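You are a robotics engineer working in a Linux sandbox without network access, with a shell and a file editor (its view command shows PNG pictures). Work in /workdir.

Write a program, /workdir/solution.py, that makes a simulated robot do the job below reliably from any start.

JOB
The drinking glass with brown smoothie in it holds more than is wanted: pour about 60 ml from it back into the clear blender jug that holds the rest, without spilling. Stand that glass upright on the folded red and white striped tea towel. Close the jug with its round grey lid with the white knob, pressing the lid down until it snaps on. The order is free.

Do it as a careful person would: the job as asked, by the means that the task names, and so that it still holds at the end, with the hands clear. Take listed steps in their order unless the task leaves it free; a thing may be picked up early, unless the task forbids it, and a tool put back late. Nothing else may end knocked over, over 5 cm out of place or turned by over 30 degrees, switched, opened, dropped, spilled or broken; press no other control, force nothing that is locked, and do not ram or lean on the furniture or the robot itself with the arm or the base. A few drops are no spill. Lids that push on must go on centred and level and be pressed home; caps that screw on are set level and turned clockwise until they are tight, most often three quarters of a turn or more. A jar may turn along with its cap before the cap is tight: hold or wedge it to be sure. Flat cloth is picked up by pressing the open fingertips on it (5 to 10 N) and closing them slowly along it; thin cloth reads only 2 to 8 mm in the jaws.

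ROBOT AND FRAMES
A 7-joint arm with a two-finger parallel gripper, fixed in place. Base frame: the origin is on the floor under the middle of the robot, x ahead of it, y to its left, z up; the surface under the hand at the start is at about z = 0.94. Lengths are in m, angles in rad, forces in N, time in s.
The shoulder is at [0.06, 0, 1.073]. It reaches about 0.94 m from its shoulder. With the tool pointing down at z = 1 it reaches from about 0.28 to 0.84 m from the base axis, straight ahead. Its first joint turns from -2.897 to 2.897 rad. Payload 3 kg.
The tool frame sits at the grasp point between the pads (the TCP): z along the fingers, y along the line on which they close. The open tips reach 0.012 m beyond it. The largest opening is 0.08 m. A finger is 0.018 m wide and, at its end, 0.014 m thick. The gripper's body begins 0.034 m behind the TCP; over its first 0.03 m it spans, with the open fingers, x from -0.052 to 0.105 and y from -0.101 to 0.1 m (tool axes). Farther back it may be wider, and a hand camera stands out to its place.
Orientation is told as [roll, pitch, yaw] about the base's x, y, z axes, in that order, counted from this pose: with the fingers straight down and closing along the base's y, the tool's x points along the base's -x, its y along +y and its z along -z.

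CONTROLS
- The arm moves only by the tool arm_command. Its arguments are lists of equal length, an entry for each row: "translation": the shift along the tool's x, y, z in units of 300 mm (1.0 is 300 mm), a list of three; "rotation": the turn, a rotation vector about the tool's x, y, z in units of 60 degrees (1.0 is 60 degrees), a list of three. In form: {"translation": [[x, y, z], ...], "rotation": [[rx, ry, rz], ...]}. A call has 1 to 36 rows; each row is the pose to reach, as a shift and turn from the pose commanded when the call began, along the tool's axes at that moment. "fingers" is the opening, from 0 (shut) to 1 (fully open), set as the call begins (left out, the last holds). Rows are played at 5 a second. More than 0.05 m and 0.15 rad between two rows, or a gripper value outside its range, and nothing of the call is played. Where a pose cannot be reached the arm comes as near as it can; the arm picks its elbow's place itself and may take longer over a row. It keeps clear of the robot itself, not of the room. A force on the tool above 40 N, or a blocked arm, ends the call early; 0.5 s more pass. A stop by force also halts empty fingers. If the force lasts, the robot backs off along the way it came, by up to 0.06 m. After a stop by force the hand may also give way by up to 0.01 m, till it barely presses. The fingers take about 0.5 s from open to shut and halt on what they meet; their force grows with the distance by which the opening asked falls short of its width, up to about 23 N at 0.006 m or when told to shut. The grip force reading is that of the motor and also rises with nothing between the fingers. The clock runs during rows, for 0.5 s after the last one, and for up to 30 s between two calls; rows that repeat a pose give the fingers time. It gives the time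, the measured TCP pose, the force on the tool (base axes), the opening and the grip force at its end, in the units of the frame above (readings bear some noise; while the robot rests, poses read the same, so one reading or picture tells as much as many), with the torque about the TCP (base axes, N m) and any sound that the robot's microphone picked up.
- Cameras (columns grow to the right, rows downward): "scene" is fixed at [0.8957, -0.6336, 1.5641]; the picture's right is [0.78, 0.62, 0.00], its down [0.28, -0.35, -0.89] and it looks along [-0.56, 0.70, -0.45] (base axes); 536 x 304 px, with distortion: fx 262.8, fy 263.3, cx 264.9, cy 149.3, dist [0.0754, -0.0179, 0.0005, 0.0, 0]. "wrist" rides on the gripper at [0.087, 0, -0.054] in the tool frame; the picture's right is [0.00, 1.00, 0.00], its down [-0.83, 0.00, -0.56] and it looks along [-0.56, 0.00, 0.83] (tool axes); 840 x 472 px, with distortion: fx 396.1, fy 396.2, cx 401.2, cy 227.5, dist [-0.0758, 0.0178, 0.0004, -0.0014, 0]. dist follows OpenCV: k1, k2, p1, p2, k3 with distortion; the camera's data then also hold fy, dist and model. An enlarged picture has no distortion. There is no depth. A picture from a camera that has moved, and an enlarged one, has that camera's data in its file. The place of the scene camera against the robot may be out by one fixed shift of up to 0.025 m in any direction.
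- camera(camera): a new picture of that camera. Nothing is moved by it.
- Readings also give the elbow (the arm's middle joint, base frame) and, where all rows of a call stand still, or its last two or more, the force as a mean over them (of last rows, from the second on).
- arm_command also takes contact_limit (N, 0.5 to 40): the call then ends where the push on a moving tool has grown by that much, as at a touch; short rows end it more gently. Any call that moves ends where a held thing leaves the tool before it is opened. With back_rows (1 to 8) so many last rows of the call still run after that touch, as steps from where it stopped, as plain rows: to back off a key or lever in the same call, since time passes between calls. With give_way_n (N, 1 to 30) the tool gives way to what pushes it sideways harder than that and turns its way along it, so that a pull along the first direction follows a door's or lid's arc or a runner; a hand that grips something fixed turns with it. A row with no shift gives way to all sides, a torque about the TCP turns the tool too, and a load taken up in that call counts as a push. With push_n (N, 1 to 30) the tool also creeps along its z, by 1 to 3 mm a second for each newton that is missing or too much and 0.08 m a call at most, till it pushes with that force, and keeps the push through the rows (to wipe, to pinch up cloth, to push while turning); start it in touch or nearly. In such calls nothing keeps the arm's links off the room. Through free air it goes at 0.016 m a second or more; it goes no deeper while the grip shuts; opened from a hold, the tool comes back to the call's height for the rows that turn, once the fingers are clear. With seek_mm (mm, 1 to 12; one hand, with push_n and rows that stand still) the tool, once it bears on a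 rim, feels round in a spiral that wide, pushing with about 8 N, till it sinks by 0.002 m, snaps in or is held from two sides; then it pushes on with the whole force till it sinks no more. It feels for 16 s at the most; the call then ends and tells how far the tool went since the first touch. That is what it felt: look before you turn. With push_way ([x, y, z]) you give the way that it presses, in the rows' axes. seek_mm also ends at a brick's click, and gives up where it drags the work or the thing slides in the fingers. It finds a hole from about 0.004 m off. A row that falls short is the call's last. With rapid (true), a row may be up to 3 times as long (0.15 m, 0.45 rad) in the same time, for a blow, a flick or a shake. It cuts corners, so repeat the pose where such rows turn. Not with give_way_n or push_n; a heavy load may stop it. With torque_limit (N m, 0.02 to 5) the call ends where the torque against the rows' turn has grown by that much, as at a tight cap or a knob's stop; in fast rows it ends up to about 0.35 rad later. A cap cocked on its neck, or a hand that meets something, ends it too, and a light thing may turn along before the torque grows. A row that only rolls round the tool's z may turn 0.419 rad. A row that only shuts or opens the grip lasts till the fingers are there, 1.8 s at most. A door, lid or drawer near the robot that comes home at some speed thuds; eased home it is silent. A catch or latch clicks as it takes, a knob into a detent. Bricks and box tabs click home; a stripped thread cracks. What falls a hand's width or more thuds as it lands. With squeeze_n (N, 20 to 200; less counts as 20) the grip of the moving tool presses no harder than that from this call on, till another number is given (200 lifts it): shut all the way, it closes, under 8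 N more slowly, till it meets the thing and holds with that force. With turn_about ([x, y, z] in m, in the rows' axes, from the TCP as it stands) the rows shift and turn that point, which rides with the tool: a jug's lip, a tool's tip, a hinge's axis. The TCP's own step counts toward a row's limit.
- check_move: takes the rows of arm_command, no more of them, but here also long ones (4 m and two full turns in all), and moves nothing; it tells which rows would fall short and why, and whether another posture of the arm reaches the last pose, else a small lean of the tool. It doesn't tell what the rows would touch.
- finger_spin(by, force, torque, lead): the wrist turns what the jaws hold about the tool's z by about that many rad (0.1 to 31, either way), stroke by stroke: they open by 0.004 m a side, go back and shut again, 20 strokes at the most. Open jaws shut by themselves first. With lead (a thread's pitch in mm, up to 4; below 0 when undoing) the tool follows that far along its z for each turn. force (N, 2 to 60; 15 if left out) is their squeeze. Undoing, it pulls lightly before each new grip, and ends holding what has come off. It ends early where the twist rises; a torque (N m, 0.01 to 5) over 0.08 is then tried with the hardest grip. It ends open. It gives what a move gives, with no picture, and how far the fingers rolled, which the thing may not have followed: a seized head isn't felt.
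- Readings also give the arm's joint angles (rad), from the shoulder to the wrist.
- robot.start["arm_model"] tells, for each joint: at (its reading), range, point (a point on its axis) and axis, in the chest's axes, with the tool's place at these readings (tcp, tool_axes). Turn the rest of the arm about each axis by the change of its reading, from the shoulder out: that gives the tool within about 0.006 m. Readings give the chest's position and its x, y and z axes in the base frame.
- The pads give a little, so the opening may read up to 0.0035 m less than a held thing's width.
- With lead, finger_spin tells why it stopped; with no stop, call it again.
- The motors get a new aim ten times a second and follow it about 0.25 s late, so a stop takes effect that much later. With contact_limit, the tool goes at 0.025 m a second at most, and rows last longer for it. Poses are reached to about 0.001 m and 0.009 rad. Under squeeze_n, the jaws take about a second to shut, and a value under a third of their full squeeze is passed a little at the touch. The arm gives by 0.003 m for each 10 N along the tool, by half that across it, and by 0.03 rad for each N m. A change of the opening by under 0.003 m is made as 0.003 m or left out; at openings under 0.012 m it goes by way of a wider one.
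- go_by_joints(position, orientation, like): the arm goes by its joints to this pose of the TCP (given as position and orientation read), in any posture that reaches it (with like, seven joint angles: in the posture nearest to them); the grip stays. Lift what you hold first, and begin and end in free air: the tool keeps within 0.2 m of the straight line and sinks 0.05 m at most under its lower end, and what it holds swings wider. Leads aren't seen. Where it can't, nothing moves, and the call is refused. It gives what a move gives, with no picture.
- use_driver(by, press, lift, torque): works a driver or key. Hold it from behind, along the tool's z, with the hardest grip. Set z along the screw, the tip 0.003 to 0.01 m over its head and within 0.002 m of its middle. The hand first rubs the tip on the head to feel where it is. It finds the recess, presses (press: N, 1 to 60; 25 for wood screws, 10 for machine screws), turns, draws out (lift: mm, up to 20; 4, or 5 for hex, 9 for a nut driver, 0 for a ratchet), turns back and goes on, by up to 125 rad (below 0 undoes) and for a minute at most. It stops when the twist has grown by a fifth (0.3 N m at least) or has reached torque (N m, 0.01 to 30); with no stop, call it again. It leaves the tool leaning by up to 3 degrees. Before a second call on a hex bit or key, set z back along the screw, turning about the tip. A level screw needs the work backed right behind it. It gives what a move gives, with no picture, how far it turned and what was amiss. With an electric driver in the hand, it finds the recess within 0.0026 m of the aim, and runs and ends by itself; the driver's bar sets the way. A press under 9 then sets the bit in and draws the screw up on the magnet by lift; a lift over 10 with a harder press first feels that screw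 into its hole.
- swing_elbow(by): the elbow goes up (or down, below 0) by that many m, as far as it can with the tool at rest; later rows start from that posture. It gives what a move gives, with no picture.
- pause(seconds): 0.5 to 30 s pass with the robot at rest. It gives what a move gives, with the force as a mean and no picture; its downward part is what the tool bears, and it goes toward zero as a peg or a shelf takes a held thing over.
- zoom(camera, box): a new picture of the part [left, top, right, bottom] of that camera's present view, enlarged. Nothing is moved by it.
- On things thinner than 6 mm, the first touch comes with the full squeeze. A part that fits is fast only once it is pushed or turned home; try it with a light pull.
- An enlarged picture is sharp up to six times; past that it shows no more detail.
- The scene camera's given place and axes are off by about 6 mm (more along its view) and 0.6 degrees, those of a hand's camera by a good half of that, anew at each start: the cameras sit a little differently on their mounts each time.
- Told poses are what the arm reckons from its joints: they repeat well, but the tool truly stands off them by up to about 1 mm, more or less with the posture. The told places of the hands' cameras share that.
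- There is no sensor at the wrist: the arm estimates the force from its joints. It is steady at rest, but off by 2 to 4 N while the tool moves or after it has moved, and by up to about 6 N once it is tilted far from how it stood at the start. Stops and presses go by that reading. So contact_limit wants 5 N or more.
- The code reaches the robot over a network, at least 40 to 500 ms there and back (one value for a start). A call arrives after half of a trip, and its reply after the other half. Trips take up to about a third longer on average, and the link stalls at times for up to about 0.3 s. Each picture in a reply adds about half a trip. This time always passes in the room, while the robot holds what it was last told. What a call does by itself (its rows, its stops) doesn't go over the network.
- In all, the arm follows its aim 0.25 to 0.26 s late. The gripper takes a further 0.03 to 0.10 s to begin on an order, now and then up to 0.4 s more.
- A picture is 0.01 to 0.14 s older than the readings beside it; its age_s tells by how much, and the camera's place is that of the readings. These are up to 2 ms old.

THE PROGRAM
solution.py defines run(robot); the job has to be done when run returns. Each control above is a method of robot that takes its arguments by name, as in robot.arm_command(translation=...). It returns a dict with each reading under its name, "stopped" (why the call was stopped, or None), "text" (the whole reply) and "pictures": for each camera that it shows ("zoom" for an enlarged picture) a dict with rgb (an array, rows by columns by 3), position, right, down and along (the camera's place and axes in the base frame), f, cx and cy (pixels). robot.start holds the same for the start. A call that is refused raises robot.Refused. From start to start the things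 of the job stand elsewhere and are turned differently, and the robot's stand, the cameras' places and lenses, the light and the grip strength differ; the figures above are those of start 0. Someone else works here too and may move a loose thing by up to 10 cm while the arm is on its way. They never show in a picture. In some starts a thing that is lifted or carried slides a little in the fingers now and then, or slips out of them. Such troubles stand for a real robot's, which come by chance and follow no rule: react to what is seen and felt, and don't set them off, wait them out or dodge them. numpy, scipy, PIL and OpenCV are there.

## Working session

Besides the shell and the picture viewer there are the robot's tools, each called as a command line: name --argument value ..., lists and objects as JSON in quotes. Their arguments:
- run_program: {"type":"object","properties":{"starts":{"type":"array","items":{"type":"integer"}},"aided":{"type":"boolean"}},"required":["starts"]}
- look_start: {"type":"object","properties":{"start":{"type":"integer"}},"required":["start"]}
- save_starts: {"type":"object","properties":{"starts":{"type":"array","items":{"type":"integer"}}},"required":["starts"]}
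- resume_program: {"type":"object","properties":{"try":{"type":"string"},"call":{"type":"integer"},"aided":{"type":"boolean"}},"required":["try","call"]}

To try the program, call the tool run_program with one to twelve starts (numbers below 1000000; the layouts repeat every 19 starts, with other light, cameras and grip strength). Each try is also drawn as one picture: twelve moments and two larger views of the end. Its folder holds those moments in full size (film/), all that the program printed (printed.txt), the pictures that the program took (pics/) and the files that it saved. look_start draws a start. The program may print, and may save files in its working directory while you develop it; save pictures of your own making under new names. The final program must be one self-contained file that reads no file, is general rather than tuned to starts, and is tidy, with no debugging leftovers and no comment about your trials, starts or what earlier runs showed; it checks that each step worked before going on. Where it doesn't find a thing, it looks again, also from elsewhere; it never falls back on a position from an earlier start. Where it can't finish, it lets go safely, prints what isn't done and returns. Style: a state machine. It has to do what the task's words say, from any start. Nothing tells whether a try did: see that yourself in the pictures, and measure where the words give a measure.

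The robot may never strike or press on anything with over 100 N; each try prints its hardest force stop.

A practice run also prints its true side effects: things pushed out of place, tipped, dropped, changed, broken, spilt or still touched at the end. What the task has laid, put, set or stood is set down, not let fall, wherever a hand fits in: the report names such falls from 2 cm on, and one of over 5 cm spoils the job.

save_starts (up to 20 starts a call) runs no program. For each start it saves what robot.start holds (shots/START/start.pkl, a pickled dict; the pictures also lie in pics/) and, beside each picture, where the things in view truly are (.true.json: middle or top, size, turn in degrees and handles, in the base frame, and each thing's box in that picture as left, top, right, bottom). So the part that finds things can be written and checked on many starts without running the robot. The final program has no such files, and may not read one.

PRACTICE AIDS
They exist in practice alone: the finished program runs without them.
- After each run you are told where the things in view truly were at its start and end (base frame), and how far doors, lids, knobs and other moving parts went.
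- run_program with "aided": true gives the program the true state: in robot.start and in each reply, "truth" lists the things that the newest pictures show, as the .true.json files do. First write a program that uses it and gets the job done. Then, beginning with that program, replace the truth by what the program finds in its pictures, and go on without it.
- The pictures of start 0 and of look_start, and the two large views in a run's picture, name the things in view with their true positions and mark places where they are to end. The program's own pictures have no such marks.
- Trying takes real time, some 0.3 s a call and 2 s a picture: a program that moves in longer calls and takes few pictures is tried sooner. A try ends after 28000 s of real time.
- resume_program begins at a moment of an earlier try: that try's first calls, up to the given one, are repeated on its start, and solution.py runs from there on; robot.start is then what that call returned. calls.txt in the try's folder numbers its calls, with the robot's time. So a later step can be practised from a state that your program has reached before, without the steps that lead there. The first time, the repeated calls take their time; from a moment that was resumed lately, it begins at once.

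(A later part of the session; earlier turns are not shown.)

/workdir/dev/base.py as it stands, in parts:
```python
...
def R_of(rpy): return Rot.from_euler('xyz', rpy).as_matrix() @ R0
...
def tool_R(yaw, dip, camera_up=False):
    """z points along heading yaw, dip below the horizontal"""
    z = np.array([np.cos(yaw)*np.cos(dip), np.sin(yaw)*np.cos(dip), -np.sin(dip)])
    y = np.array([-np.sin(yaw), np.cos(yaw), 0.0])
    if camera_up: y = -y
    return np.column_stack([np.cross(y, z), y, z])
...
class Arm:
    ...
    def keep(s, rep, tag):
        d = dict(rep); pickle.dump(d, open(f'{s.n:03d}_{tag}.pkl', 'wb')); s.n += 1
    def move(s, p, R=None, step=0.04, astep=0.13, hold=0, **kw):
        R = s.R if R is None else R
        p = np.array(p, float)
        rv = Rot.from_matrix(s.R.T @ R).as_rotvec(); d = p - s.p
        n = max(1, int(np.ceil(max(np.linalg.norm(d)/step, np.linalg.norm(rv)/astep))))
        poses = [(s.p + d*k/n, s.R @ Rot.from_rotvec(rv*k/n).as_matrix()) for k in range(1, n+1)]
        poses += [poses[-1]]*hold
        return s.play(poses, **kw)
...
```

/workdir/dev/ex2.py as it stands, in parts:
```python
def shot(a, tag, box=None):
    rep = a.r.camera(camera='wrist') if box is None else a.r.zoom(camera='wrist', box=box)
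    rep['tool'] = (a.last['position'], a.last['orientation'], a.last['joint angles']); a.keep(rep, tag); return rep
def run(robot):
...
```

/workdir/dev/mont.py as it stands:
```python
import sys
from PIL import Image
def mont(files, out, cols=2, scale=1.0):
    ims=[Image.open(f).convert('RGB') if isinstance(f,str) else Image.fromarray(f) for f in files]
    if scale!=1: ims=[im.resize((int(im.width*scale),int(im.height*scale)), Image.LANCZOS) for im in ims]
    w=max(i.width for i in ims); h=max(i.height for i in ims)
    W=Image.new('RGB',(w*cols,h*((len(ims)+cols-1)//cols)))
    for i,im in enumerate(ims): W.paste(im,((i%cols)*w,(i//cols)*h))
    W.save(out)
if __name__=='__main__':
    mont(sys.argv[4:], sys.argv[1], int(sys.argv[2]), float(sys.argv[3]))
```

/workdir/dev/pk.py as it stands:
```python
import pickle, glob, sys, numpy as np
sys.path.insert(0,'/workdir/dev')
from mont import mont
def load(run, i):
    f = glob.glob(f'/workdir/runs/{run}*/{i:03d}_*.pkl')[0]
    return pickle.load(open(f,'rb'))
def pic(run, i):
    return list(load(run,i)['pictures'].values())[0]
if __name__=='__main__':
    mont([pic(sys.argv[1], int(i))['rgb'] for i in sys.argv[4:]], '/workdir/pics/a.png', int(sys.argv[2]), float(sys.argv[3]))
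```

View /workdir/pics/a.png

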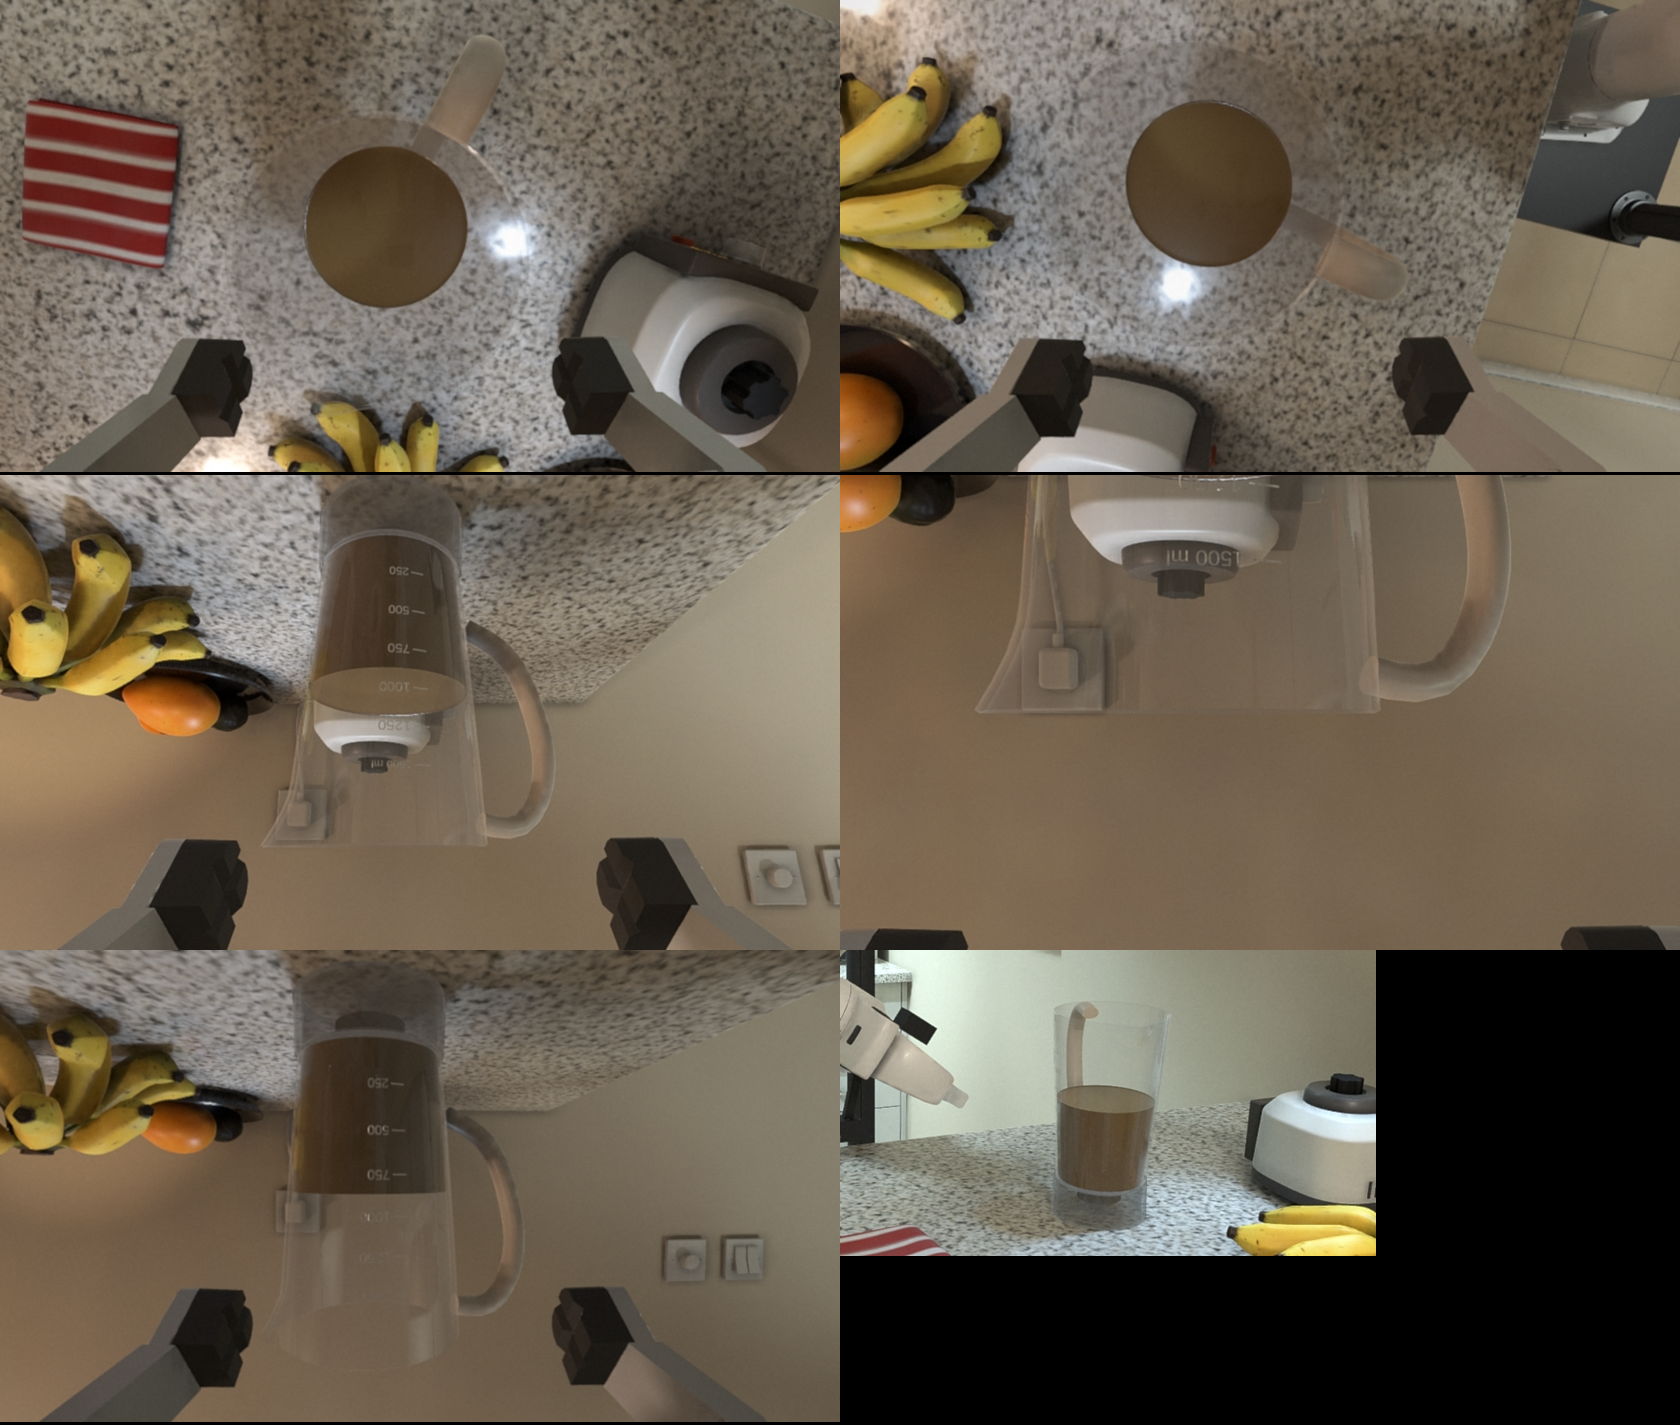

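```bash
cd /workdir; cat > dev/cam0.py <<'EOF'
import numpy as np, cv2
def project(p, X):
    X = np.asarray(X, float) - p['position']
    z = X @ p['along']; x = X @ p['right'] / z; y = X @ p['down'] / z
    if 'dist' in p and p['dist'] is not None:
        k1,k2,p1,p2,k3 = p['dist']; r2 = x*x+y*y; k = 1+r2*(k1+r2*(k2+r2*k3))
        x, y = x*k+2*p1*x*y+p2*(r2+2*x*x), y*k+p1*(r2+2*y*y)+2*p2*x*y
    return np.stack([p['f']*x+p['cx'], p.get('fy',p['f'])*y+p['cy']], -1)
def side(p, c, rr, zz, res):
    d = np.array(c[:2]) - p['position'][:2]; d /= np.linalg.norm(d); e = np.array([d[1], -d[0], 0])
    r = np.arange(-rr, rr, res); z = np.arange(zz[1], zz[0], -res)
    X = np.array([c[0], c[1], 0.94]) + r[None,:,None]*e + z[:,None,None]*np.array([0,0,1.])
    uv = project(p, X).astype(np.float32)
    im = cv2.remap(p['rgb'], uv[...,0], uv[...,1], cv2.INTER_CUBIC)
    im = np.clip(im.astype(float)*1.5,0,255).astype(np.uint8)
    for v in np.arange(-0.2,0.3,0.01):
        x = int(round((v+rr)/res)); y = int(round((zz[1]-v)/res))
        if 0<=x<im.shape[1]:
            im[::6,x]=(0,255,0); cv2.putText(im,f'{v*1000:.0f}',(x+1,10),0,0.33,(255,255,0))
        if 0<=y<im.shape[0]:
            im[y,::6]=(0,255,0); cv2.putText(im,f'{v*1000:.0f}',(1,y-1),0,0.33,(255,255,0))
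    return im
EOF
python3 -c "
import sys; sys.path.insert(0,'dev')
from pk import *; from cam0 import *
print(pic('003',3)['position'], pic('003',1)['position'], pic('003',15)['position'], pic('003',14)['position'])
mont([side(pic('003',3),[0.887,-0.204],0.055,(-0.015,0.125),0.00015), side(pic('003',1),[0.887,-0.204],0.055,(-0.015,0.125),0.00015)],'pics/a.png')
mont([side(pic('003',15),[0.486,0.262],0.14,(-0.02,0.27),0.0003), side(pic('003',14),[0.486,0.262],0.14,(-0.02,0.27),0.0003)],'pics/b.png')
"
```

```text
[ 0.7004 -0.1351  0.9898] [ 0.7003 -0.1354  1.0535] [ 0.4865 -0.0379  1.0698] [ 0.4868 -0.0178  1.1849]
```

View /workdir/pics/a.png

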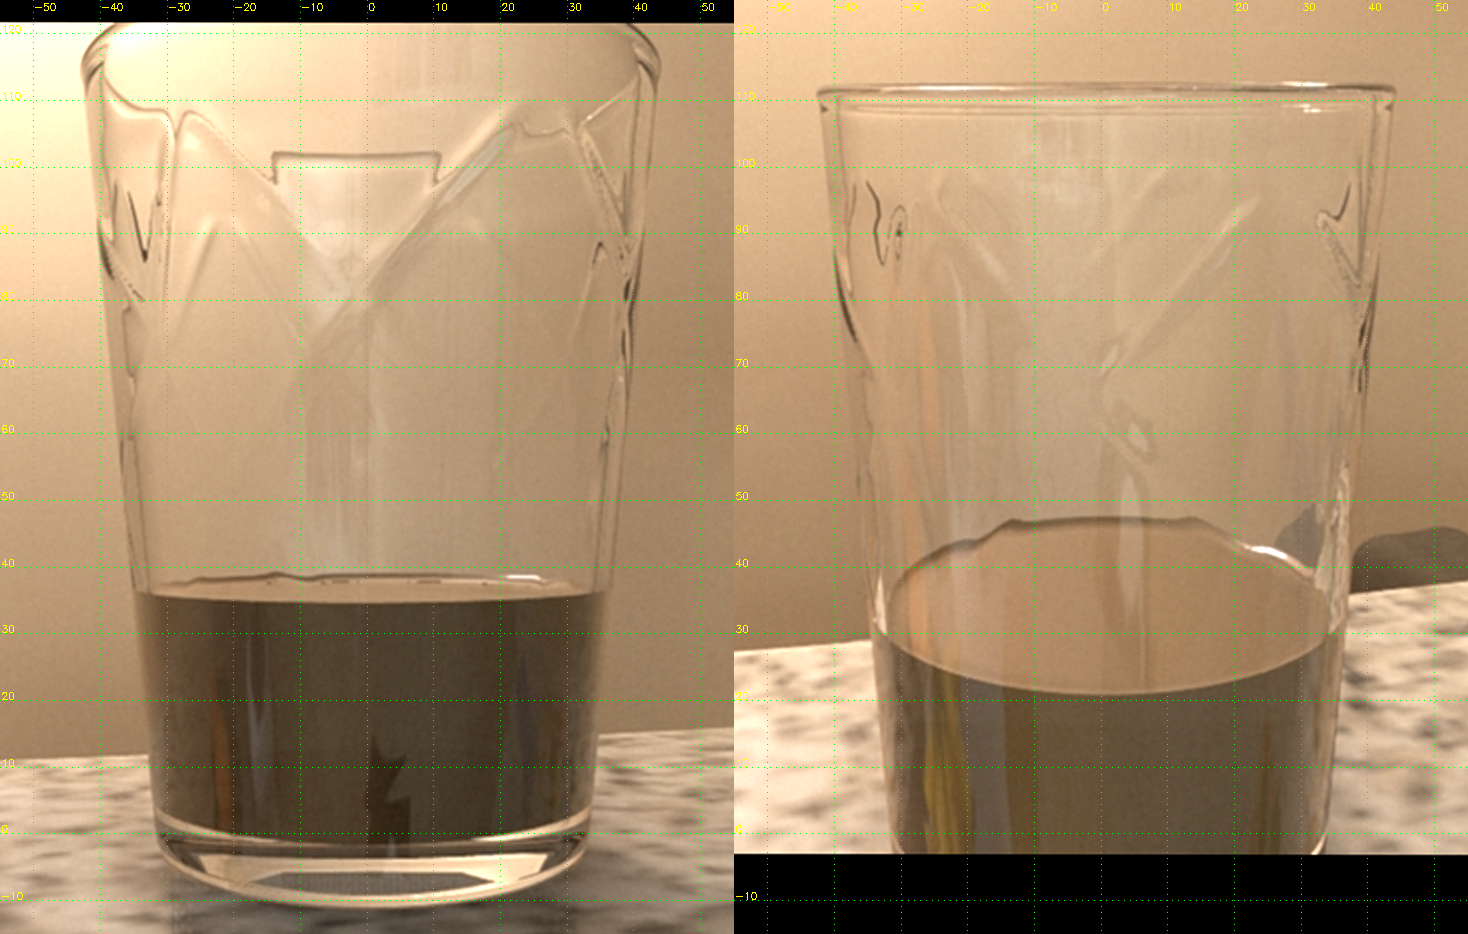

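View /workdir/pics/b.png

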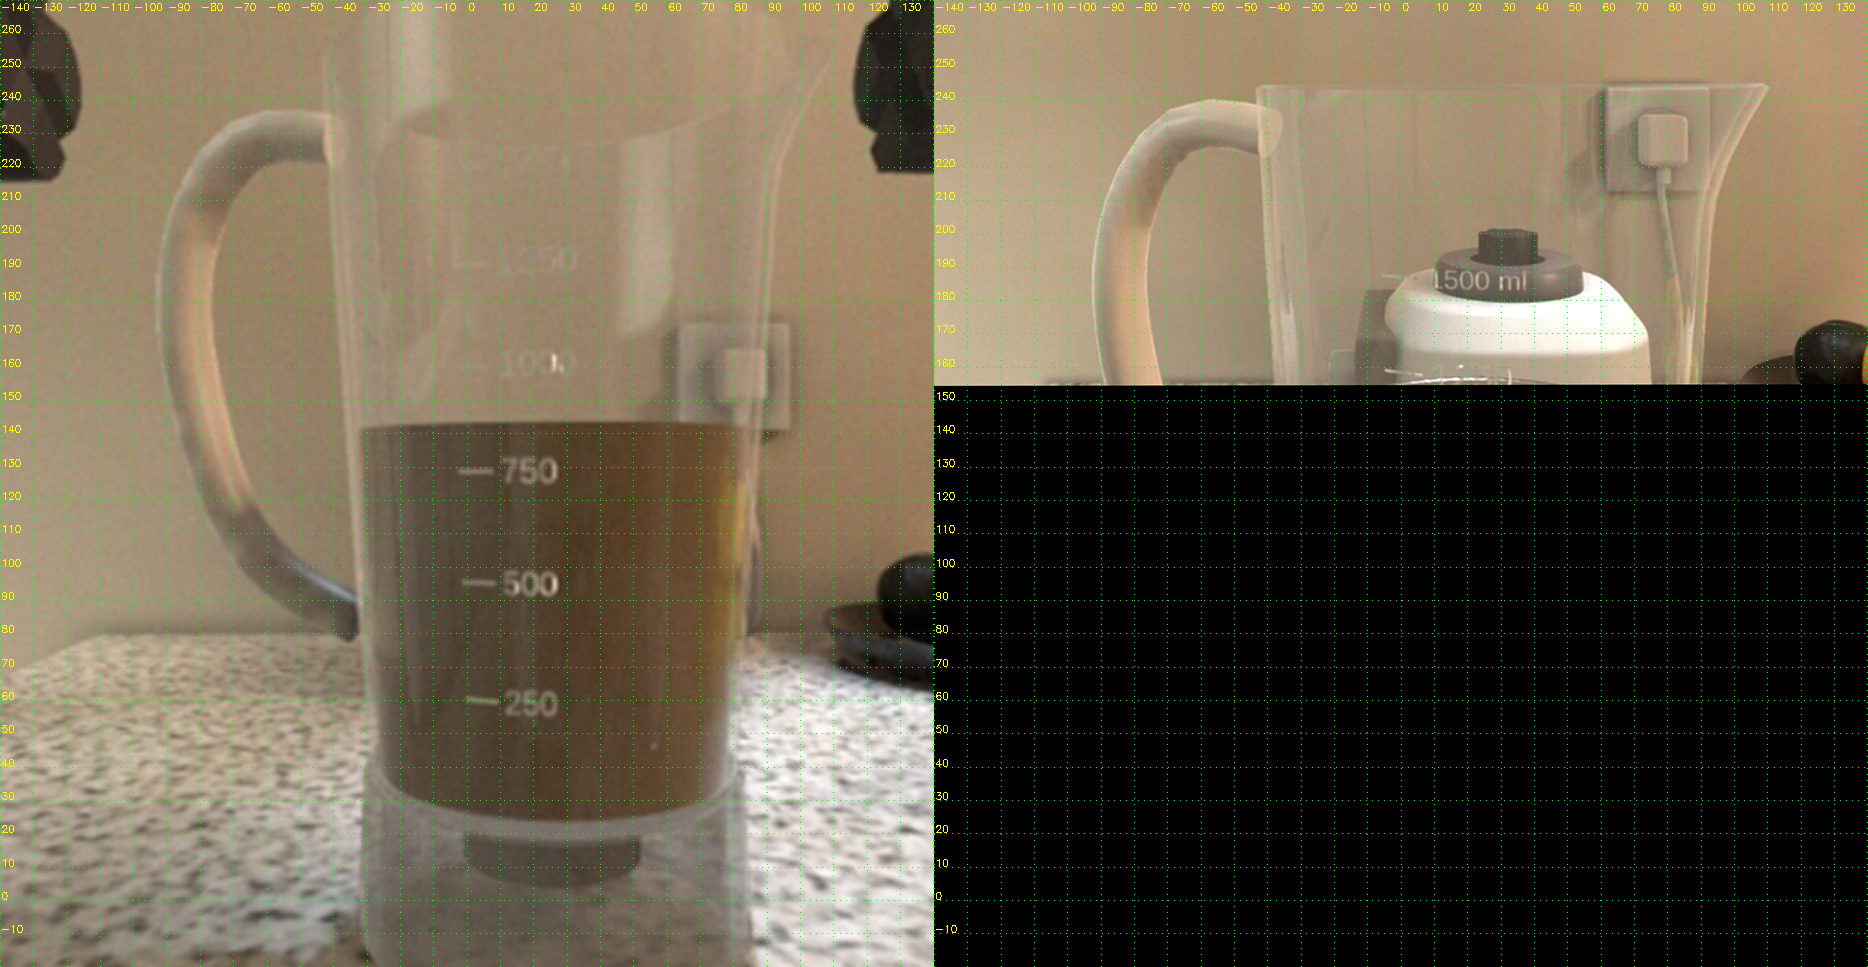

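```bash
cd /workdir; cat >> dev/base.py <<'EOF'
def shot(a, tag, box=None, cam='wrist'):
    rep = a.r.camera(camera=cam) if box is None else a.r.zoom(camera=cam, box=box)
    rep['tool'] = (a.last['position'], a.last['orientation'], a.last['joint angles'], a.last['finger_gap']); a.keep(rep, tag)
    print('  shot', a.n-1, tag, [(t['name'], t['centre'], t.get('tilt')) for t in rep.get('truth', []) if t['name'] in ('patterned glass',)])
    return rep
def thing(rep, name):
    return next(t for t in rep['truth'] if t['name'] == name)
def jug_axis(t):
    y = np.radians(t['yaw']); return np.array([t['centre'][0] + 0.023*np.cos(y), t['centre'][1] + 0.023*np.sin(y), 0.94])
def scene_box(robot, X, half=40):
    p = robot.start['pictures']['scene']; d = np.array(X) - p['position']
    u = p['f']*(d@p['right'])/(d@p['along'])+p['cx']; v = p['f']*(d@p['down'])/(d@p['along'])+p['cy']
    u = np.clip(u, half*1.76, 535-half*1.76); v = np.clip(v, half, 303-half)
    return [int(u-half*1.76), int(v-half), int(u+half*1.76), int(v+half)]
EOF
cat > dev/ex3.py <<'EOF'
def run(robot):
    a = Arm(robot)
    g = np.array(thing(robot.start, 'patterned glass')['centre']); g[2] = 0.94
    j = jug_axis(thing(robot.start, 'blender jug'))
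    D = np.radians
    a.move([0.5,-0.05,1.35])
    for y in (135, 90): a.move([0.55,-0.05,1.35], tool_R(D(y), D(90), True))
    for d in (60, 35, 12): a.move([0.6,-0.0,1.3], tool_R(D(90), D(d), True))
    yaw = D(26); h = np.array([np.cos(yaw), np.sin(yaw), 0]); R = tool_R(yaw, D(12), True)
    a.move([0.66,0.0,1.25], tool_R(D(60), D(12), True))
    a.move(g - 0.12*h + [0,0,0.2], R)
    a.move(g - 0.12*h + [0,0,0.1], R, hold=2); shot(a, 'pre')
    a.move(g - 0.10*h + [0,0,0.055], R, hold=2); shot(a, 'pre')
    rep = a.move(g - 0.10*h + [0,0,0.0], R, step=0.005, contact_limit=6); print(rep['text'])
    shot(a, 'sc', scene_box(robot, a.p - 0.1*h, 70), 'scene')
    a.move(g - 0.07*h + [0,0,0.05], R, hold=2); shot(a, 'pre')
    rep = a.move(g - 0.010*h + [0,0,0.045], R, step=0.01, hold=2); shot(a, 'at')
    rep = a.move(a.p, hold=5, fingers=0); print(rep['text']); shot(a, 'shut')
    shot(a, 'sc', scene_box(robot, a.p, 40), 'scene')
    a.move(a.p + [0,0,0.1], step=0.02, hold=2); shot(a, 'lift')
    a.move(a.p + [-0.05,0,0.22], step=0.03, hold=2); shot(a, 'lift')
EOF
cat dev/base.py dev/ex3.py > solution.py
```

```text
(no output)
```

run_program --starts '[17]' --aided true

```text
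start 17: the program ran to its end; ended at 38 s after 25 calls; force stops 0; side effects: glass is still touched; picture: runs/004_start17/film.png
truly, at the start (base frame, m): patterned glass middle [0.835, 0.082, 0.997], turned 131.0 degrees; blender jug middle [0.364, 0.233, 1.063], turned -119.0 degrees; folded tea towel middle [0.389, -0.077, 0.948], turned 83.0 degrees
truly, at the end (base frame, m): patterned glass middle [0.787, 0.082, 1.317], turned 128.0 degrees; blender jug middle [0.364, 0.233, 1.063], turned -119.0 degrees; folded tea towel middle [0.389, -0.077, 0.948], turned 83.0 degrees; banana middle [0.849, 0.224, 1.037], turned -90.0 degrees; banana middle [0.804, 0.238, 1.026], turned -90.0 degrees; banana middle [0.886, 0.223, 1.007], turned -90.0 degrees; banana middle [0.775, 0.29, 1.024], turned -90.0 degrees; banana middle [0.827, 0.222, 0.98], turned -90.0 degrees; banana middle [0.786, 0.247, 0.981], turned -90.0 degrees; banana crown middle [0.872, 0.315, 1.032], turned -90.0 degrees; banana middle [0.943, 0.265, 1.006], turned -90.0 degrees; banana middle [0.868, 0.241, 0.975], turned -90.0 degrees; banana middle [0.925, 0.279, 0.975], turned -90.0 degrees; banana middle [0.797, 0.375, 0.98], turned -90.0 degrees
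9]
joints allow a turn about the tool's z of: [1.745, -4.189]
chest position: [0.0, 0.0001, 1.073]
chest axes: [[1.0, 0.0, 0.0], [0.0, 1.0, 0.0], [0.0, 0.0, 1.0]]
stopped in row 5: the force on the tool changed by as much as was asked; the commanded pose now lies on the row's line, as far along as the tool got
t: 22.2
position: [0.7452, 0.0381, 0.9814]
orientation: [0.018, 1.361, -2.672]
force: [0.5, -0.3, -3.9]
ft_torque: [0.31, 0.07, 0.06]
finger_gap: 0.08
grasp_force: 0.1
joint angles: [-0.138, 0.365, 0.127, 2.065, 2.435, 0.733, 0.407]
elbow: [0.249, -0.0162, 1.339]
joints allow a turn about the tool's z of: [1.745, -4.189]
chest position: [0.0, 0.0001, 1.073]
chest axes: [[1.0, 0.0, 0.0], [0.0, 1.0, 0.0], [0.0, 0.0, 1.0]]
stopped in row 5: the force on the tool changed by as much as was asked; the commanded pose now lies on the row's line, as far along as the tool got
  shot 2 sc [('patterned glass', [0.835, 0.082, 0.997], 0)]
t=24.2 pos=[0.7715, 0.0516, 0.9902] err=0.7mm 0.0049 F=[-0.5, 0.1, -4.9] gap=0.08 q=[-0.115, 0.414, 0.138, 1.96, 2.431, 0.672, 0.44] stop=None
  shot 3 pre [('patterned glass', [0.835, 0.082, 0.997], 0)]
t=27.5 pos=[0.8256, 0.0777, 0.9852] err=0.5mm 0.0049 F=[-1.1, -1.0, -4.0] gap=0.08 q=[-0.063, 0.569, 0.143, 1.724, 2.428, 0.579, 0.464] stop=None
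  shot 4 at [('patterned glass', [0.835, 0.082, 0.997], 0)]
t=30.4 pos=[0.8257, 0.0775, 0.9853] err=0.4mm 0.0065 F=[-0.5, 0.1, -4.6] gap=0.072 q=[-0.065, 0.569, 0.145, 1.724, 2.417, 0.583, 0.469] stop=None
t: 30.4
position: [0.8257, 0.0775, 0.9853]
orientation: [-0.02, 1.359, -2.703]
force: [-0.5, 0.1, -4.6]
mean force: [-0.54, 0.02, -4.45]
ft_torque: [0.31, -0.05, -0.02]
finger_gap: 0.072
grasp_force: 31.5
joint angles: [-0.065, 0.569, 0.145, 1.724, 2.417, 0.583, 0.469]
elbow: [0.2993, -0.004, 1.295]
joints allow a turn about the tool's z of: [2.967, -5.061]
chest position: [0.0, 0.0001, 1.073]
chest axes: [[1.0, 0.0, 0.0], [0.0, 1.0, 0.0], [0.0, 0.0, 1.0]]
  shot 5 shut [('patterned glass', [0.835, 0.082, 0.997], 0)]
  shot 6 sc [('patterned glass', [0.835, 0.082, 0.997], 0)]
t=33.8 pos=[0.8255, 0.0774, 1.0856] err=0.8mm 0.0045 F=[-1.2, 0.3, -7.6] gap=0.072 q=[-0.07, 0.426, 0.178, 1.702, 2.264, 0.45, 0.674] stop=None
  shot 7 lift [('patterned glass', [0.835, 0.082, 1.097], 0)]
t=37.2 pos=[0.7766, 0.0768, 1.3051] err=1.0mm 0.0068 F=[-0.3, -0.7, -7.8] gap=0.0712 q=[-0.077, 0.094, 0.222, 1.731, 1.649, 0.304, 1.403] stop=None
  shot 8 lift [('patterned glass', [0.787, 0.082, 1.317], 1)]
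```

```bash
cd /workdir; grep '^t=' runs/004_start17/printed.txt | head -11 | cut -c1-170; python3 dev/pk.py 004 3 0.75 0 1 2 3 4 5 6 7 8
```

```text
t=1.9 pos=[0.4997, -0.0496, 1.35] err=0.5mm 0.0030 F=[-0.1, 1.1, 0.7] gap=0.08 q=[-0.14, -0.269, 0.021, 1.639, 0.005, 1.775, -0.117] stop=None
t=4.3 pos=[0.55, -0.05, 1.3498] err=0.2mm 0.0039 F=[-0.9, 0.9, 0.2] gap=0.08 q=[-0.195, -0.112, 0.084, 1.471, 0.009, 1.784, 0.679] stop=None
t=6.6 pos=[0.5501, -0.0501, 1.3498] err=0.2mm 0.0037 F=[-1.4, 1.3, -0.6] gap=0.08 q=[-0.225, -0.112, 0.113, 1.471, 0.01, 1.784, 1.459] stop=None
t=8.5 pos=[0.5997, 0.0, 1.2996] err=0.5mm 0.0033 F=[0.0, 1.0, -0.6] gap=0.08 q=[-0.248, -0.003, 0.049, 1.538, 0.515, 1.702, 1.419] stop=None
t=10.1 pos=[0.5997, -0.0004, 1.3003] err=0.6mm 0.0021 F=[1.0, 1.3, -3.0] gap=0.08 q=[-0.314, 0.031, -0.017, 1.62, 0.918, 1.794, 1.309] stop=None
t=11.8 pos=[0.5996, -0.0009, 1.2999] err=1.0mm 0.0038 F=[0.4, 2.3, -3.5] gap=0.08 q=[-0.361, 0.072, -0.049, 1.74, 1.26, 1.908, 1.234] stop=None
t=13.7 pos=[0.6605, -0.0005, 1.2498] err=0.7mm 0.0075 F=[0.4, 1.3, -3.8] gap=0.08 q=[-0.298, -0.058, 0.005, 2.021, 1.463, 1.286, 1.22] stop=None
t=15.6 pos=[0.7268, 0.0295, 1.141] err=1.1mm 0.0067 F=[0.2, 0.1, -4.7] gap=0.08 q=[-0.148, 0.063, 0.157, 2.079, 2.197, 0.539, 0.757] stop=None
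t=17.4 pos=[0.7271, 0.0294, 1.0396] err=0.4mm 0.0043 F=[0.5, 0.0, -4.0] gap=0.08 q=[-0.154, 0.213, 0.134, 2.128, 2.365, 0.679, 0.513] stop=None
t=19.7 pos=[0.7449, 0.0379, 0.9948] err=0.4mm 0.0043 F=[-0.3, 0.6, -3.6] gap=0.08 q=[-0.14, 0.339, 0.131, 2.066, 2.423, 0.716, 0.429] stop=None
t=22.2 pos=[0.7452, 0.0381, 0.9814] err=41.4mm 0.0042 F=[0.5, -0.3, -3.9] gap=0.08 q=[-0.138, 0.365, 0.127, 2.065, 2.435, 0.733, 0.407] stop=stopped in row 5: the force o
```

View /workdir/pics/a.png

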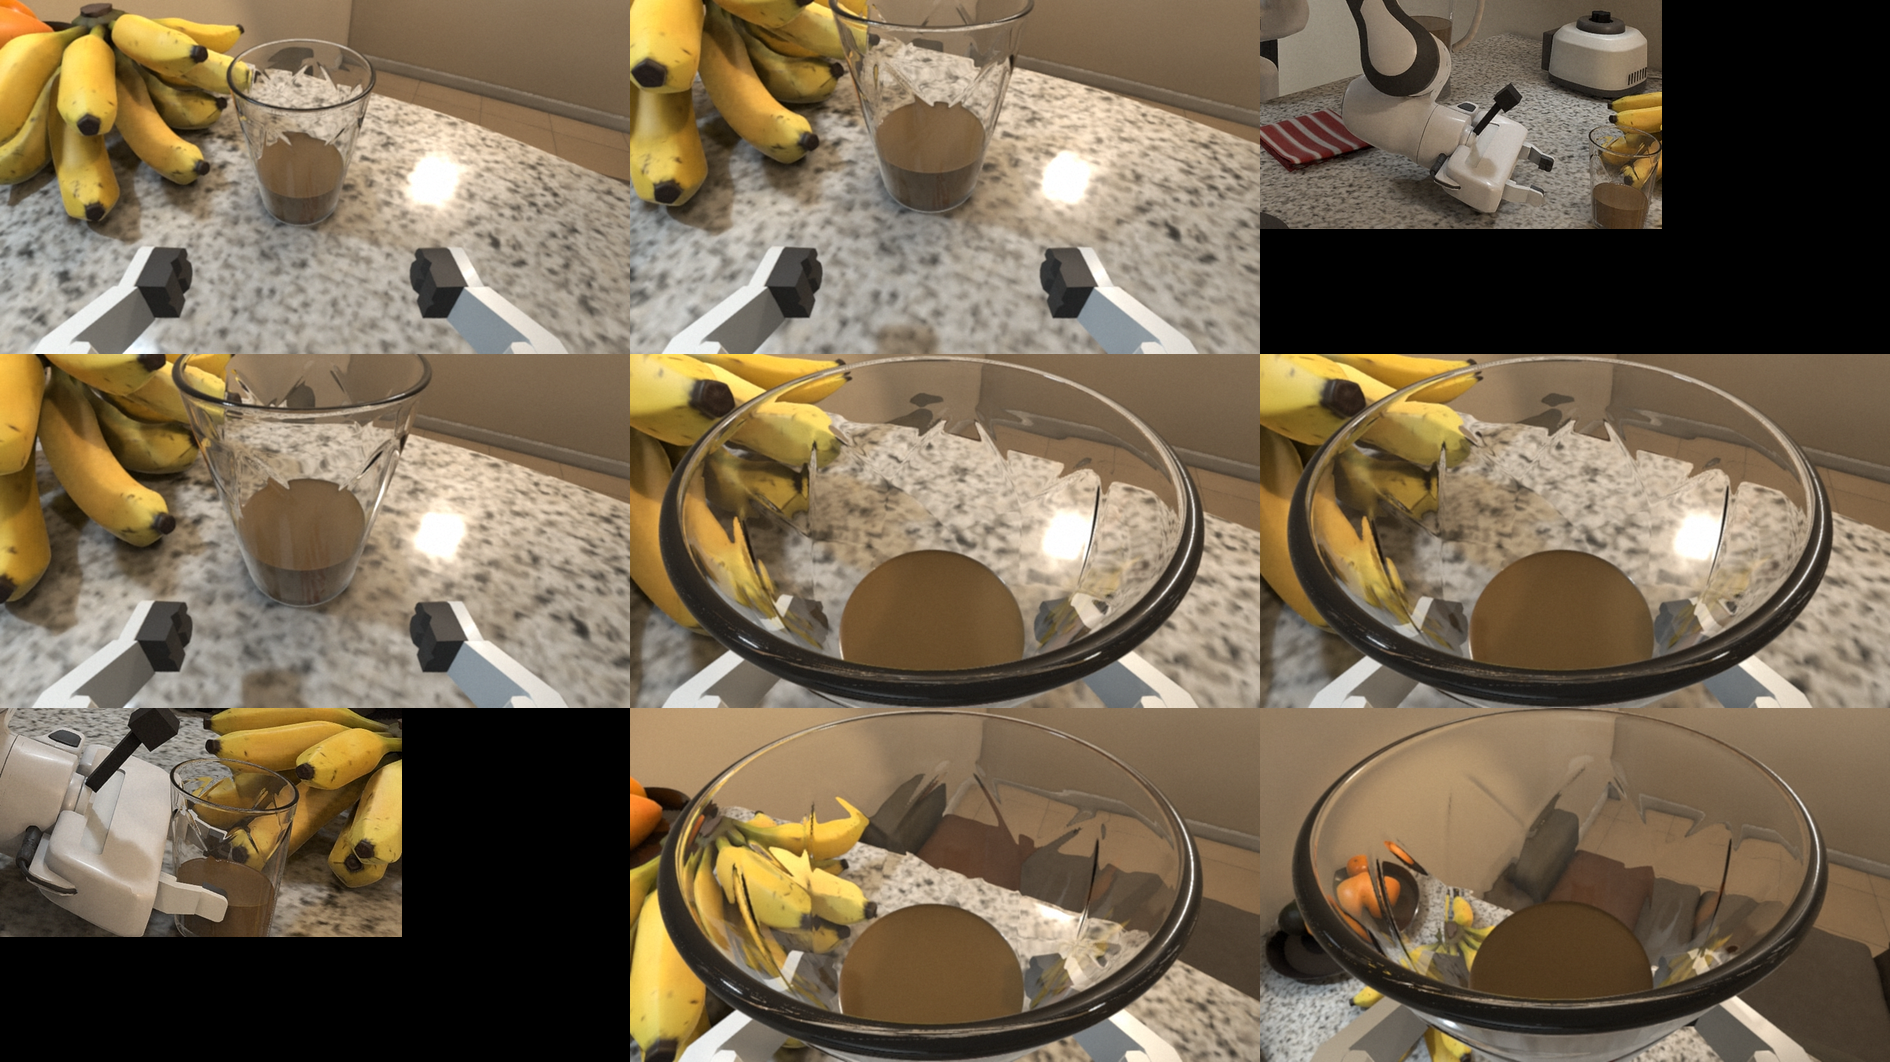

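```bash
cd /workdir; cat >> dev/base.py <<'EOF'
def rel(a, rep):
    t = thing(rep, 'patterned glass'); R = R_of(a.last['orientation'])
    print('     in hand', np.round(R.T @ (np.array(t['centre']) - a.last['position'])*1000, 1), 'tilt', t['tilt'], 'dip', round(np.degrees(np.arcsin(-R[2,2])),2), 'gap', a.last['finger_gap'])
EOF
cat > dev/ex4.py <<'EOF'
def run(robot):
    a = Arm(robot)
    g = np.array(thing(robot.start, 'patterned glass')['centre']); g[2] = 0.94
    j = jug_axis(thing(robot.start, 'blender jug'))
    D = np.radians
    a.move([0.55,-0.05,1.35], tool_R(D(90), D(90), True))
    a.move([0.6,-0.0,1.3], tool_R(D(90), D(12), True))
    yaw = D(26); h = np.array([np.cos(yaw), np.sin(yaw), 0])
    a.move([0.66,0.0,1.25], tool_R(D(60), D(12), True))
    a.move(g - 0.12*h + [0,0,0.2], tool_R(yaw, D(12), True))
    for al in (4, 20, 12):
        R = tool_R(yaw, D(al), True)
        a.move(g - 0.10*h + [0,0,0.06], R, hold=2)
        rep = a.move(g - 0.10*h + [0,0,0.0], R, step=0.003, contact_limit=12); print('PROBE', al, rep['position'][2]-0.94, rep['ft_torque'])
        a.move(a.p + [0,0,0.02])
    a.move(g - 0.07*h + [0,0,0.05], R, hold=2)
    rep = a.move(g - 0.010*h + [0,0,0.047], R, step=0.01, hold=2)
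    rep = a.move(a.p, hold=5, fingers=0); rel(a, shot(a, 'shut'))
    a.move(a.p + [0,0,0.1], step=0.02, hold=2); rel(a, shot(a, 'lift'))
    robot.pause(seconds=20); rel(a, shot(a, 'wait'))
    a.move(a.p + [-0.1,0,0.15], tool_R(D(50), D(12), True), step=0.03, hold=2); rel(a, shot(a, 'lift'))
    yaw = D(115); h = np.array([np.cos(yaw), np.sin(yaw), 0])
    a.move([0.55,0.05,1.27], tool_R(D(85), D(12), True), step=0.03, astep=0.08, hold=2); rel(a, shot(a, 'carry'))
    R = tool_R(yaw, D(12), True)
    up = R.T @ np.array([0,0,1.]); fw = R.T @ h
    lip = (0.010 + 0.0415) * fw + (0.114 - 0.047) * up
    def pose(th, lipz, back=0.025):
        R = tool_R(yaw, D(12 + th), True)
        return j - back*h + [0,0,0.245 + lipz] - R @ lip, R
    a.move(*pose(0, 0.14, 0.1), step=0.03, astep=0.08, hold=2); rel(a, shot(a, 'over'))
    a.move(*pose(30, 0.10), step=0.02, astep=0.08, hold=2); rel(a, shot(a, 'tilt'))
    a.move(*pose(52, 0.06), step=0.02, astep=0.06, hold=2); rel(a, shot(a, 'tilt'))
    shot(a, 'sc', scene_box(robot, j + [0,0,0.24], 60), 'scene')
    for th in (58, 61, 64, 67, 70):
        a.move(*pose(th, 0.05), step=0.02, astep=0.01); rel(a, shot(a, f'tilt{th}'))
        shot(a, 'sc', scene_box(robot, j + [0,0,0.24], 60), 'scene')
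        print(robot.pause(seconds=3)['text']); shot(a, f'tilt{th}b')
    a.move(*pose(52, 0.06), step=0.02, astep=0.06)
    a.move(*pose(30, 0.10), step=0.02, astep=0.08)
    a.move(*pose(0, 0.14, 0.1), step=0.03, astep=0.08, hold=2); rel(a, shot(a, 'after'))
    robot.pause(seconds=3); rel(a, shot(a, 'after'))
EOF
cat dev/base.py dev/ex4.py > solution.py
```

```text
(no output)
```

run_program --starts '[17]' --aided true

```text
start 17: the program ran to its end; ended at 127 s after 63 calls; force stops 0; side effects: glass is still touched; picture: runs/005_start17/film.png
truly, at the start (base frame, m): patterned glass middle [0.835, 0.082, 0.997], turned 131.0 degrees; blender jug middle [0.364, 0.233, 1.063], turned -119.0 degrees; folded tea towel middle [0.389, -0.077, 0.948], turned 83.0 degrees
truly, at the end (base frame, m): patterned glass middle [0.412, 0.086, 1.267], turned -143.0 degrees; blender jug middle [0.364, 0.233, 1.063], turned -119.0 degrees; folded tea towel middle [0.389, -0.077, 0.948], turned 83.0 degrees
  in hand [11.  -0.1  9.1] tilt 68 dip 78.86 gap 0.072
  shot 19 sc [('patterned glass', [0.39, 0.125, 1.246], 68)]
t: 107.1
position: [0.3954, 0.1137, 1.2528]
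orientation: [0.012, 0.194, -1.127]
force: [0.5, 1.0, -4.8]
mean force: [0.46, 0.93, -4.79]
ft_torque: [0.02, 0.15, -0.02]
finger_gap: 0.072
grasp_force: 30.4
joint angles: [-0.422, -0.693, 0.421, 2.168, 0.44, 1.707, 1.066]
elbow: [-0.0571, 0.0899, 1.364]
chest position: [0.0, 0.0001, 1.073]
chest axes: [[1.0, 0.0, 0.0], [0.0, 1.0, 0.0], [0.0, 0.0, 1.0]]
  shot 20 tilt67b [('patterned glass', [0.39, 0.125, 1.246], 68)]
t=109.7 pos=[0.3945, 0.1148, 1.2569] err=5.2mm 0.0111 F=[0.1, 1.2, -3.5] gap=0.072 q=[-0.447, -0.716, 0.45, 2.159, 0.419, 1.703, 1.066] stop=None
t: 109.7
position: [0.3945, 0.1148, 1.2569]
orientation: [0.01, 0.139, -1.128]
force: [0.1, 1.2, -3.5]
ft_torque: [0.14, 0.01, -0.03]
finger_gap: 0.072
grasp_force: 30.6
joint angles: [-0.447, -0.716, 0.45, 2.159, 0.419, 1.703, 1.066]
elbow: [-0.0609, 0.098, 1.3599]
joints allow a turn about the tool's z of: [2.094, -6.283]
chest position: [0.0001, -0.0, 1.073]
chest axes: [[1.0, 0.0, -0.0001], [0.0, 1.0, 0.0001], [0.0001, -0.0001, 1.0]]
  shot 21 tilt70 [('patterned glass', [0.389, 0.126, 1.25], 71)]
     in hand [11.4 -0.3  8.6] tilt 71 dip 82.02 gap 0.072
  shot 22 sc [('patterned glass', [0.389, 0.126, 1.25], 71)]
t: 114.7
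position: [0.3945, 0.1149, 1.257]
orientation: [0.01, 0.139, -1.128]
force: [0.3, 0.6, -3.0]
mean force: [0.24, 0.55, -2.97]
ft_torque: [0.11, 0.03, -0.07]
finger_gap: 0.072
grasp_force: 30.4
joint angles: [-0.447, -0.716, 0.45, 2.157, 0.419, 1.703, 1.066]
elbow: [-0.0609, 0.098, 1.3599]
chest position: [0.0, 0.0001, 1.073]
chest axes: [[1.0, 0.0, 0.0], [0.0, 1.0, 0.0], [0.0, 0.0, 1.0]]
  shot 23 tilt70b [('patterned glass', [0.389, 0.126, 1.25], 71)]
t=117.4 pos=[0.3995, 0.1143, 1.2447] err=0.8mm 0.0053 F=[-0.6, 1.1, -2.9] gap=0.072 q=[-0.428, -0.6, 0.353, 2.162, 0.581, 1.789, 1.042] stop=None
t=119.2 pos=[0.3965, 0.1199, 1.2541] err=1.4mm 0.0066 F=[-0.3, 2.7, -4.8] gap=0.072 q=[-0.4, -0.494, 0.232, 2.169, 0.803, 1.939, 1.023] stop=None
t=122.1 pos=[0.4165, 0.0759, 1.2585] err=0.7mm 0.0058 F=[0.9, 2.8, -4.0] gap=0.072 q=[-0.414, -0.244, 0.068, 2.152, 1.04, 2.194, 0.965] stop=None
  shot 24 after [('patterned glass', [0.412, 0.086, 1.267], 1)]
     in hand [10.6  0.1  9.1] tilt 1 dip 11.91 gap 0.072
  shot 25 after [('patterned glass', [0.412, 0.086, 1.267], 1)]
     in hand [10.6  0.1  9.1] tilt 1 dip 11.91 gap 0.072
```

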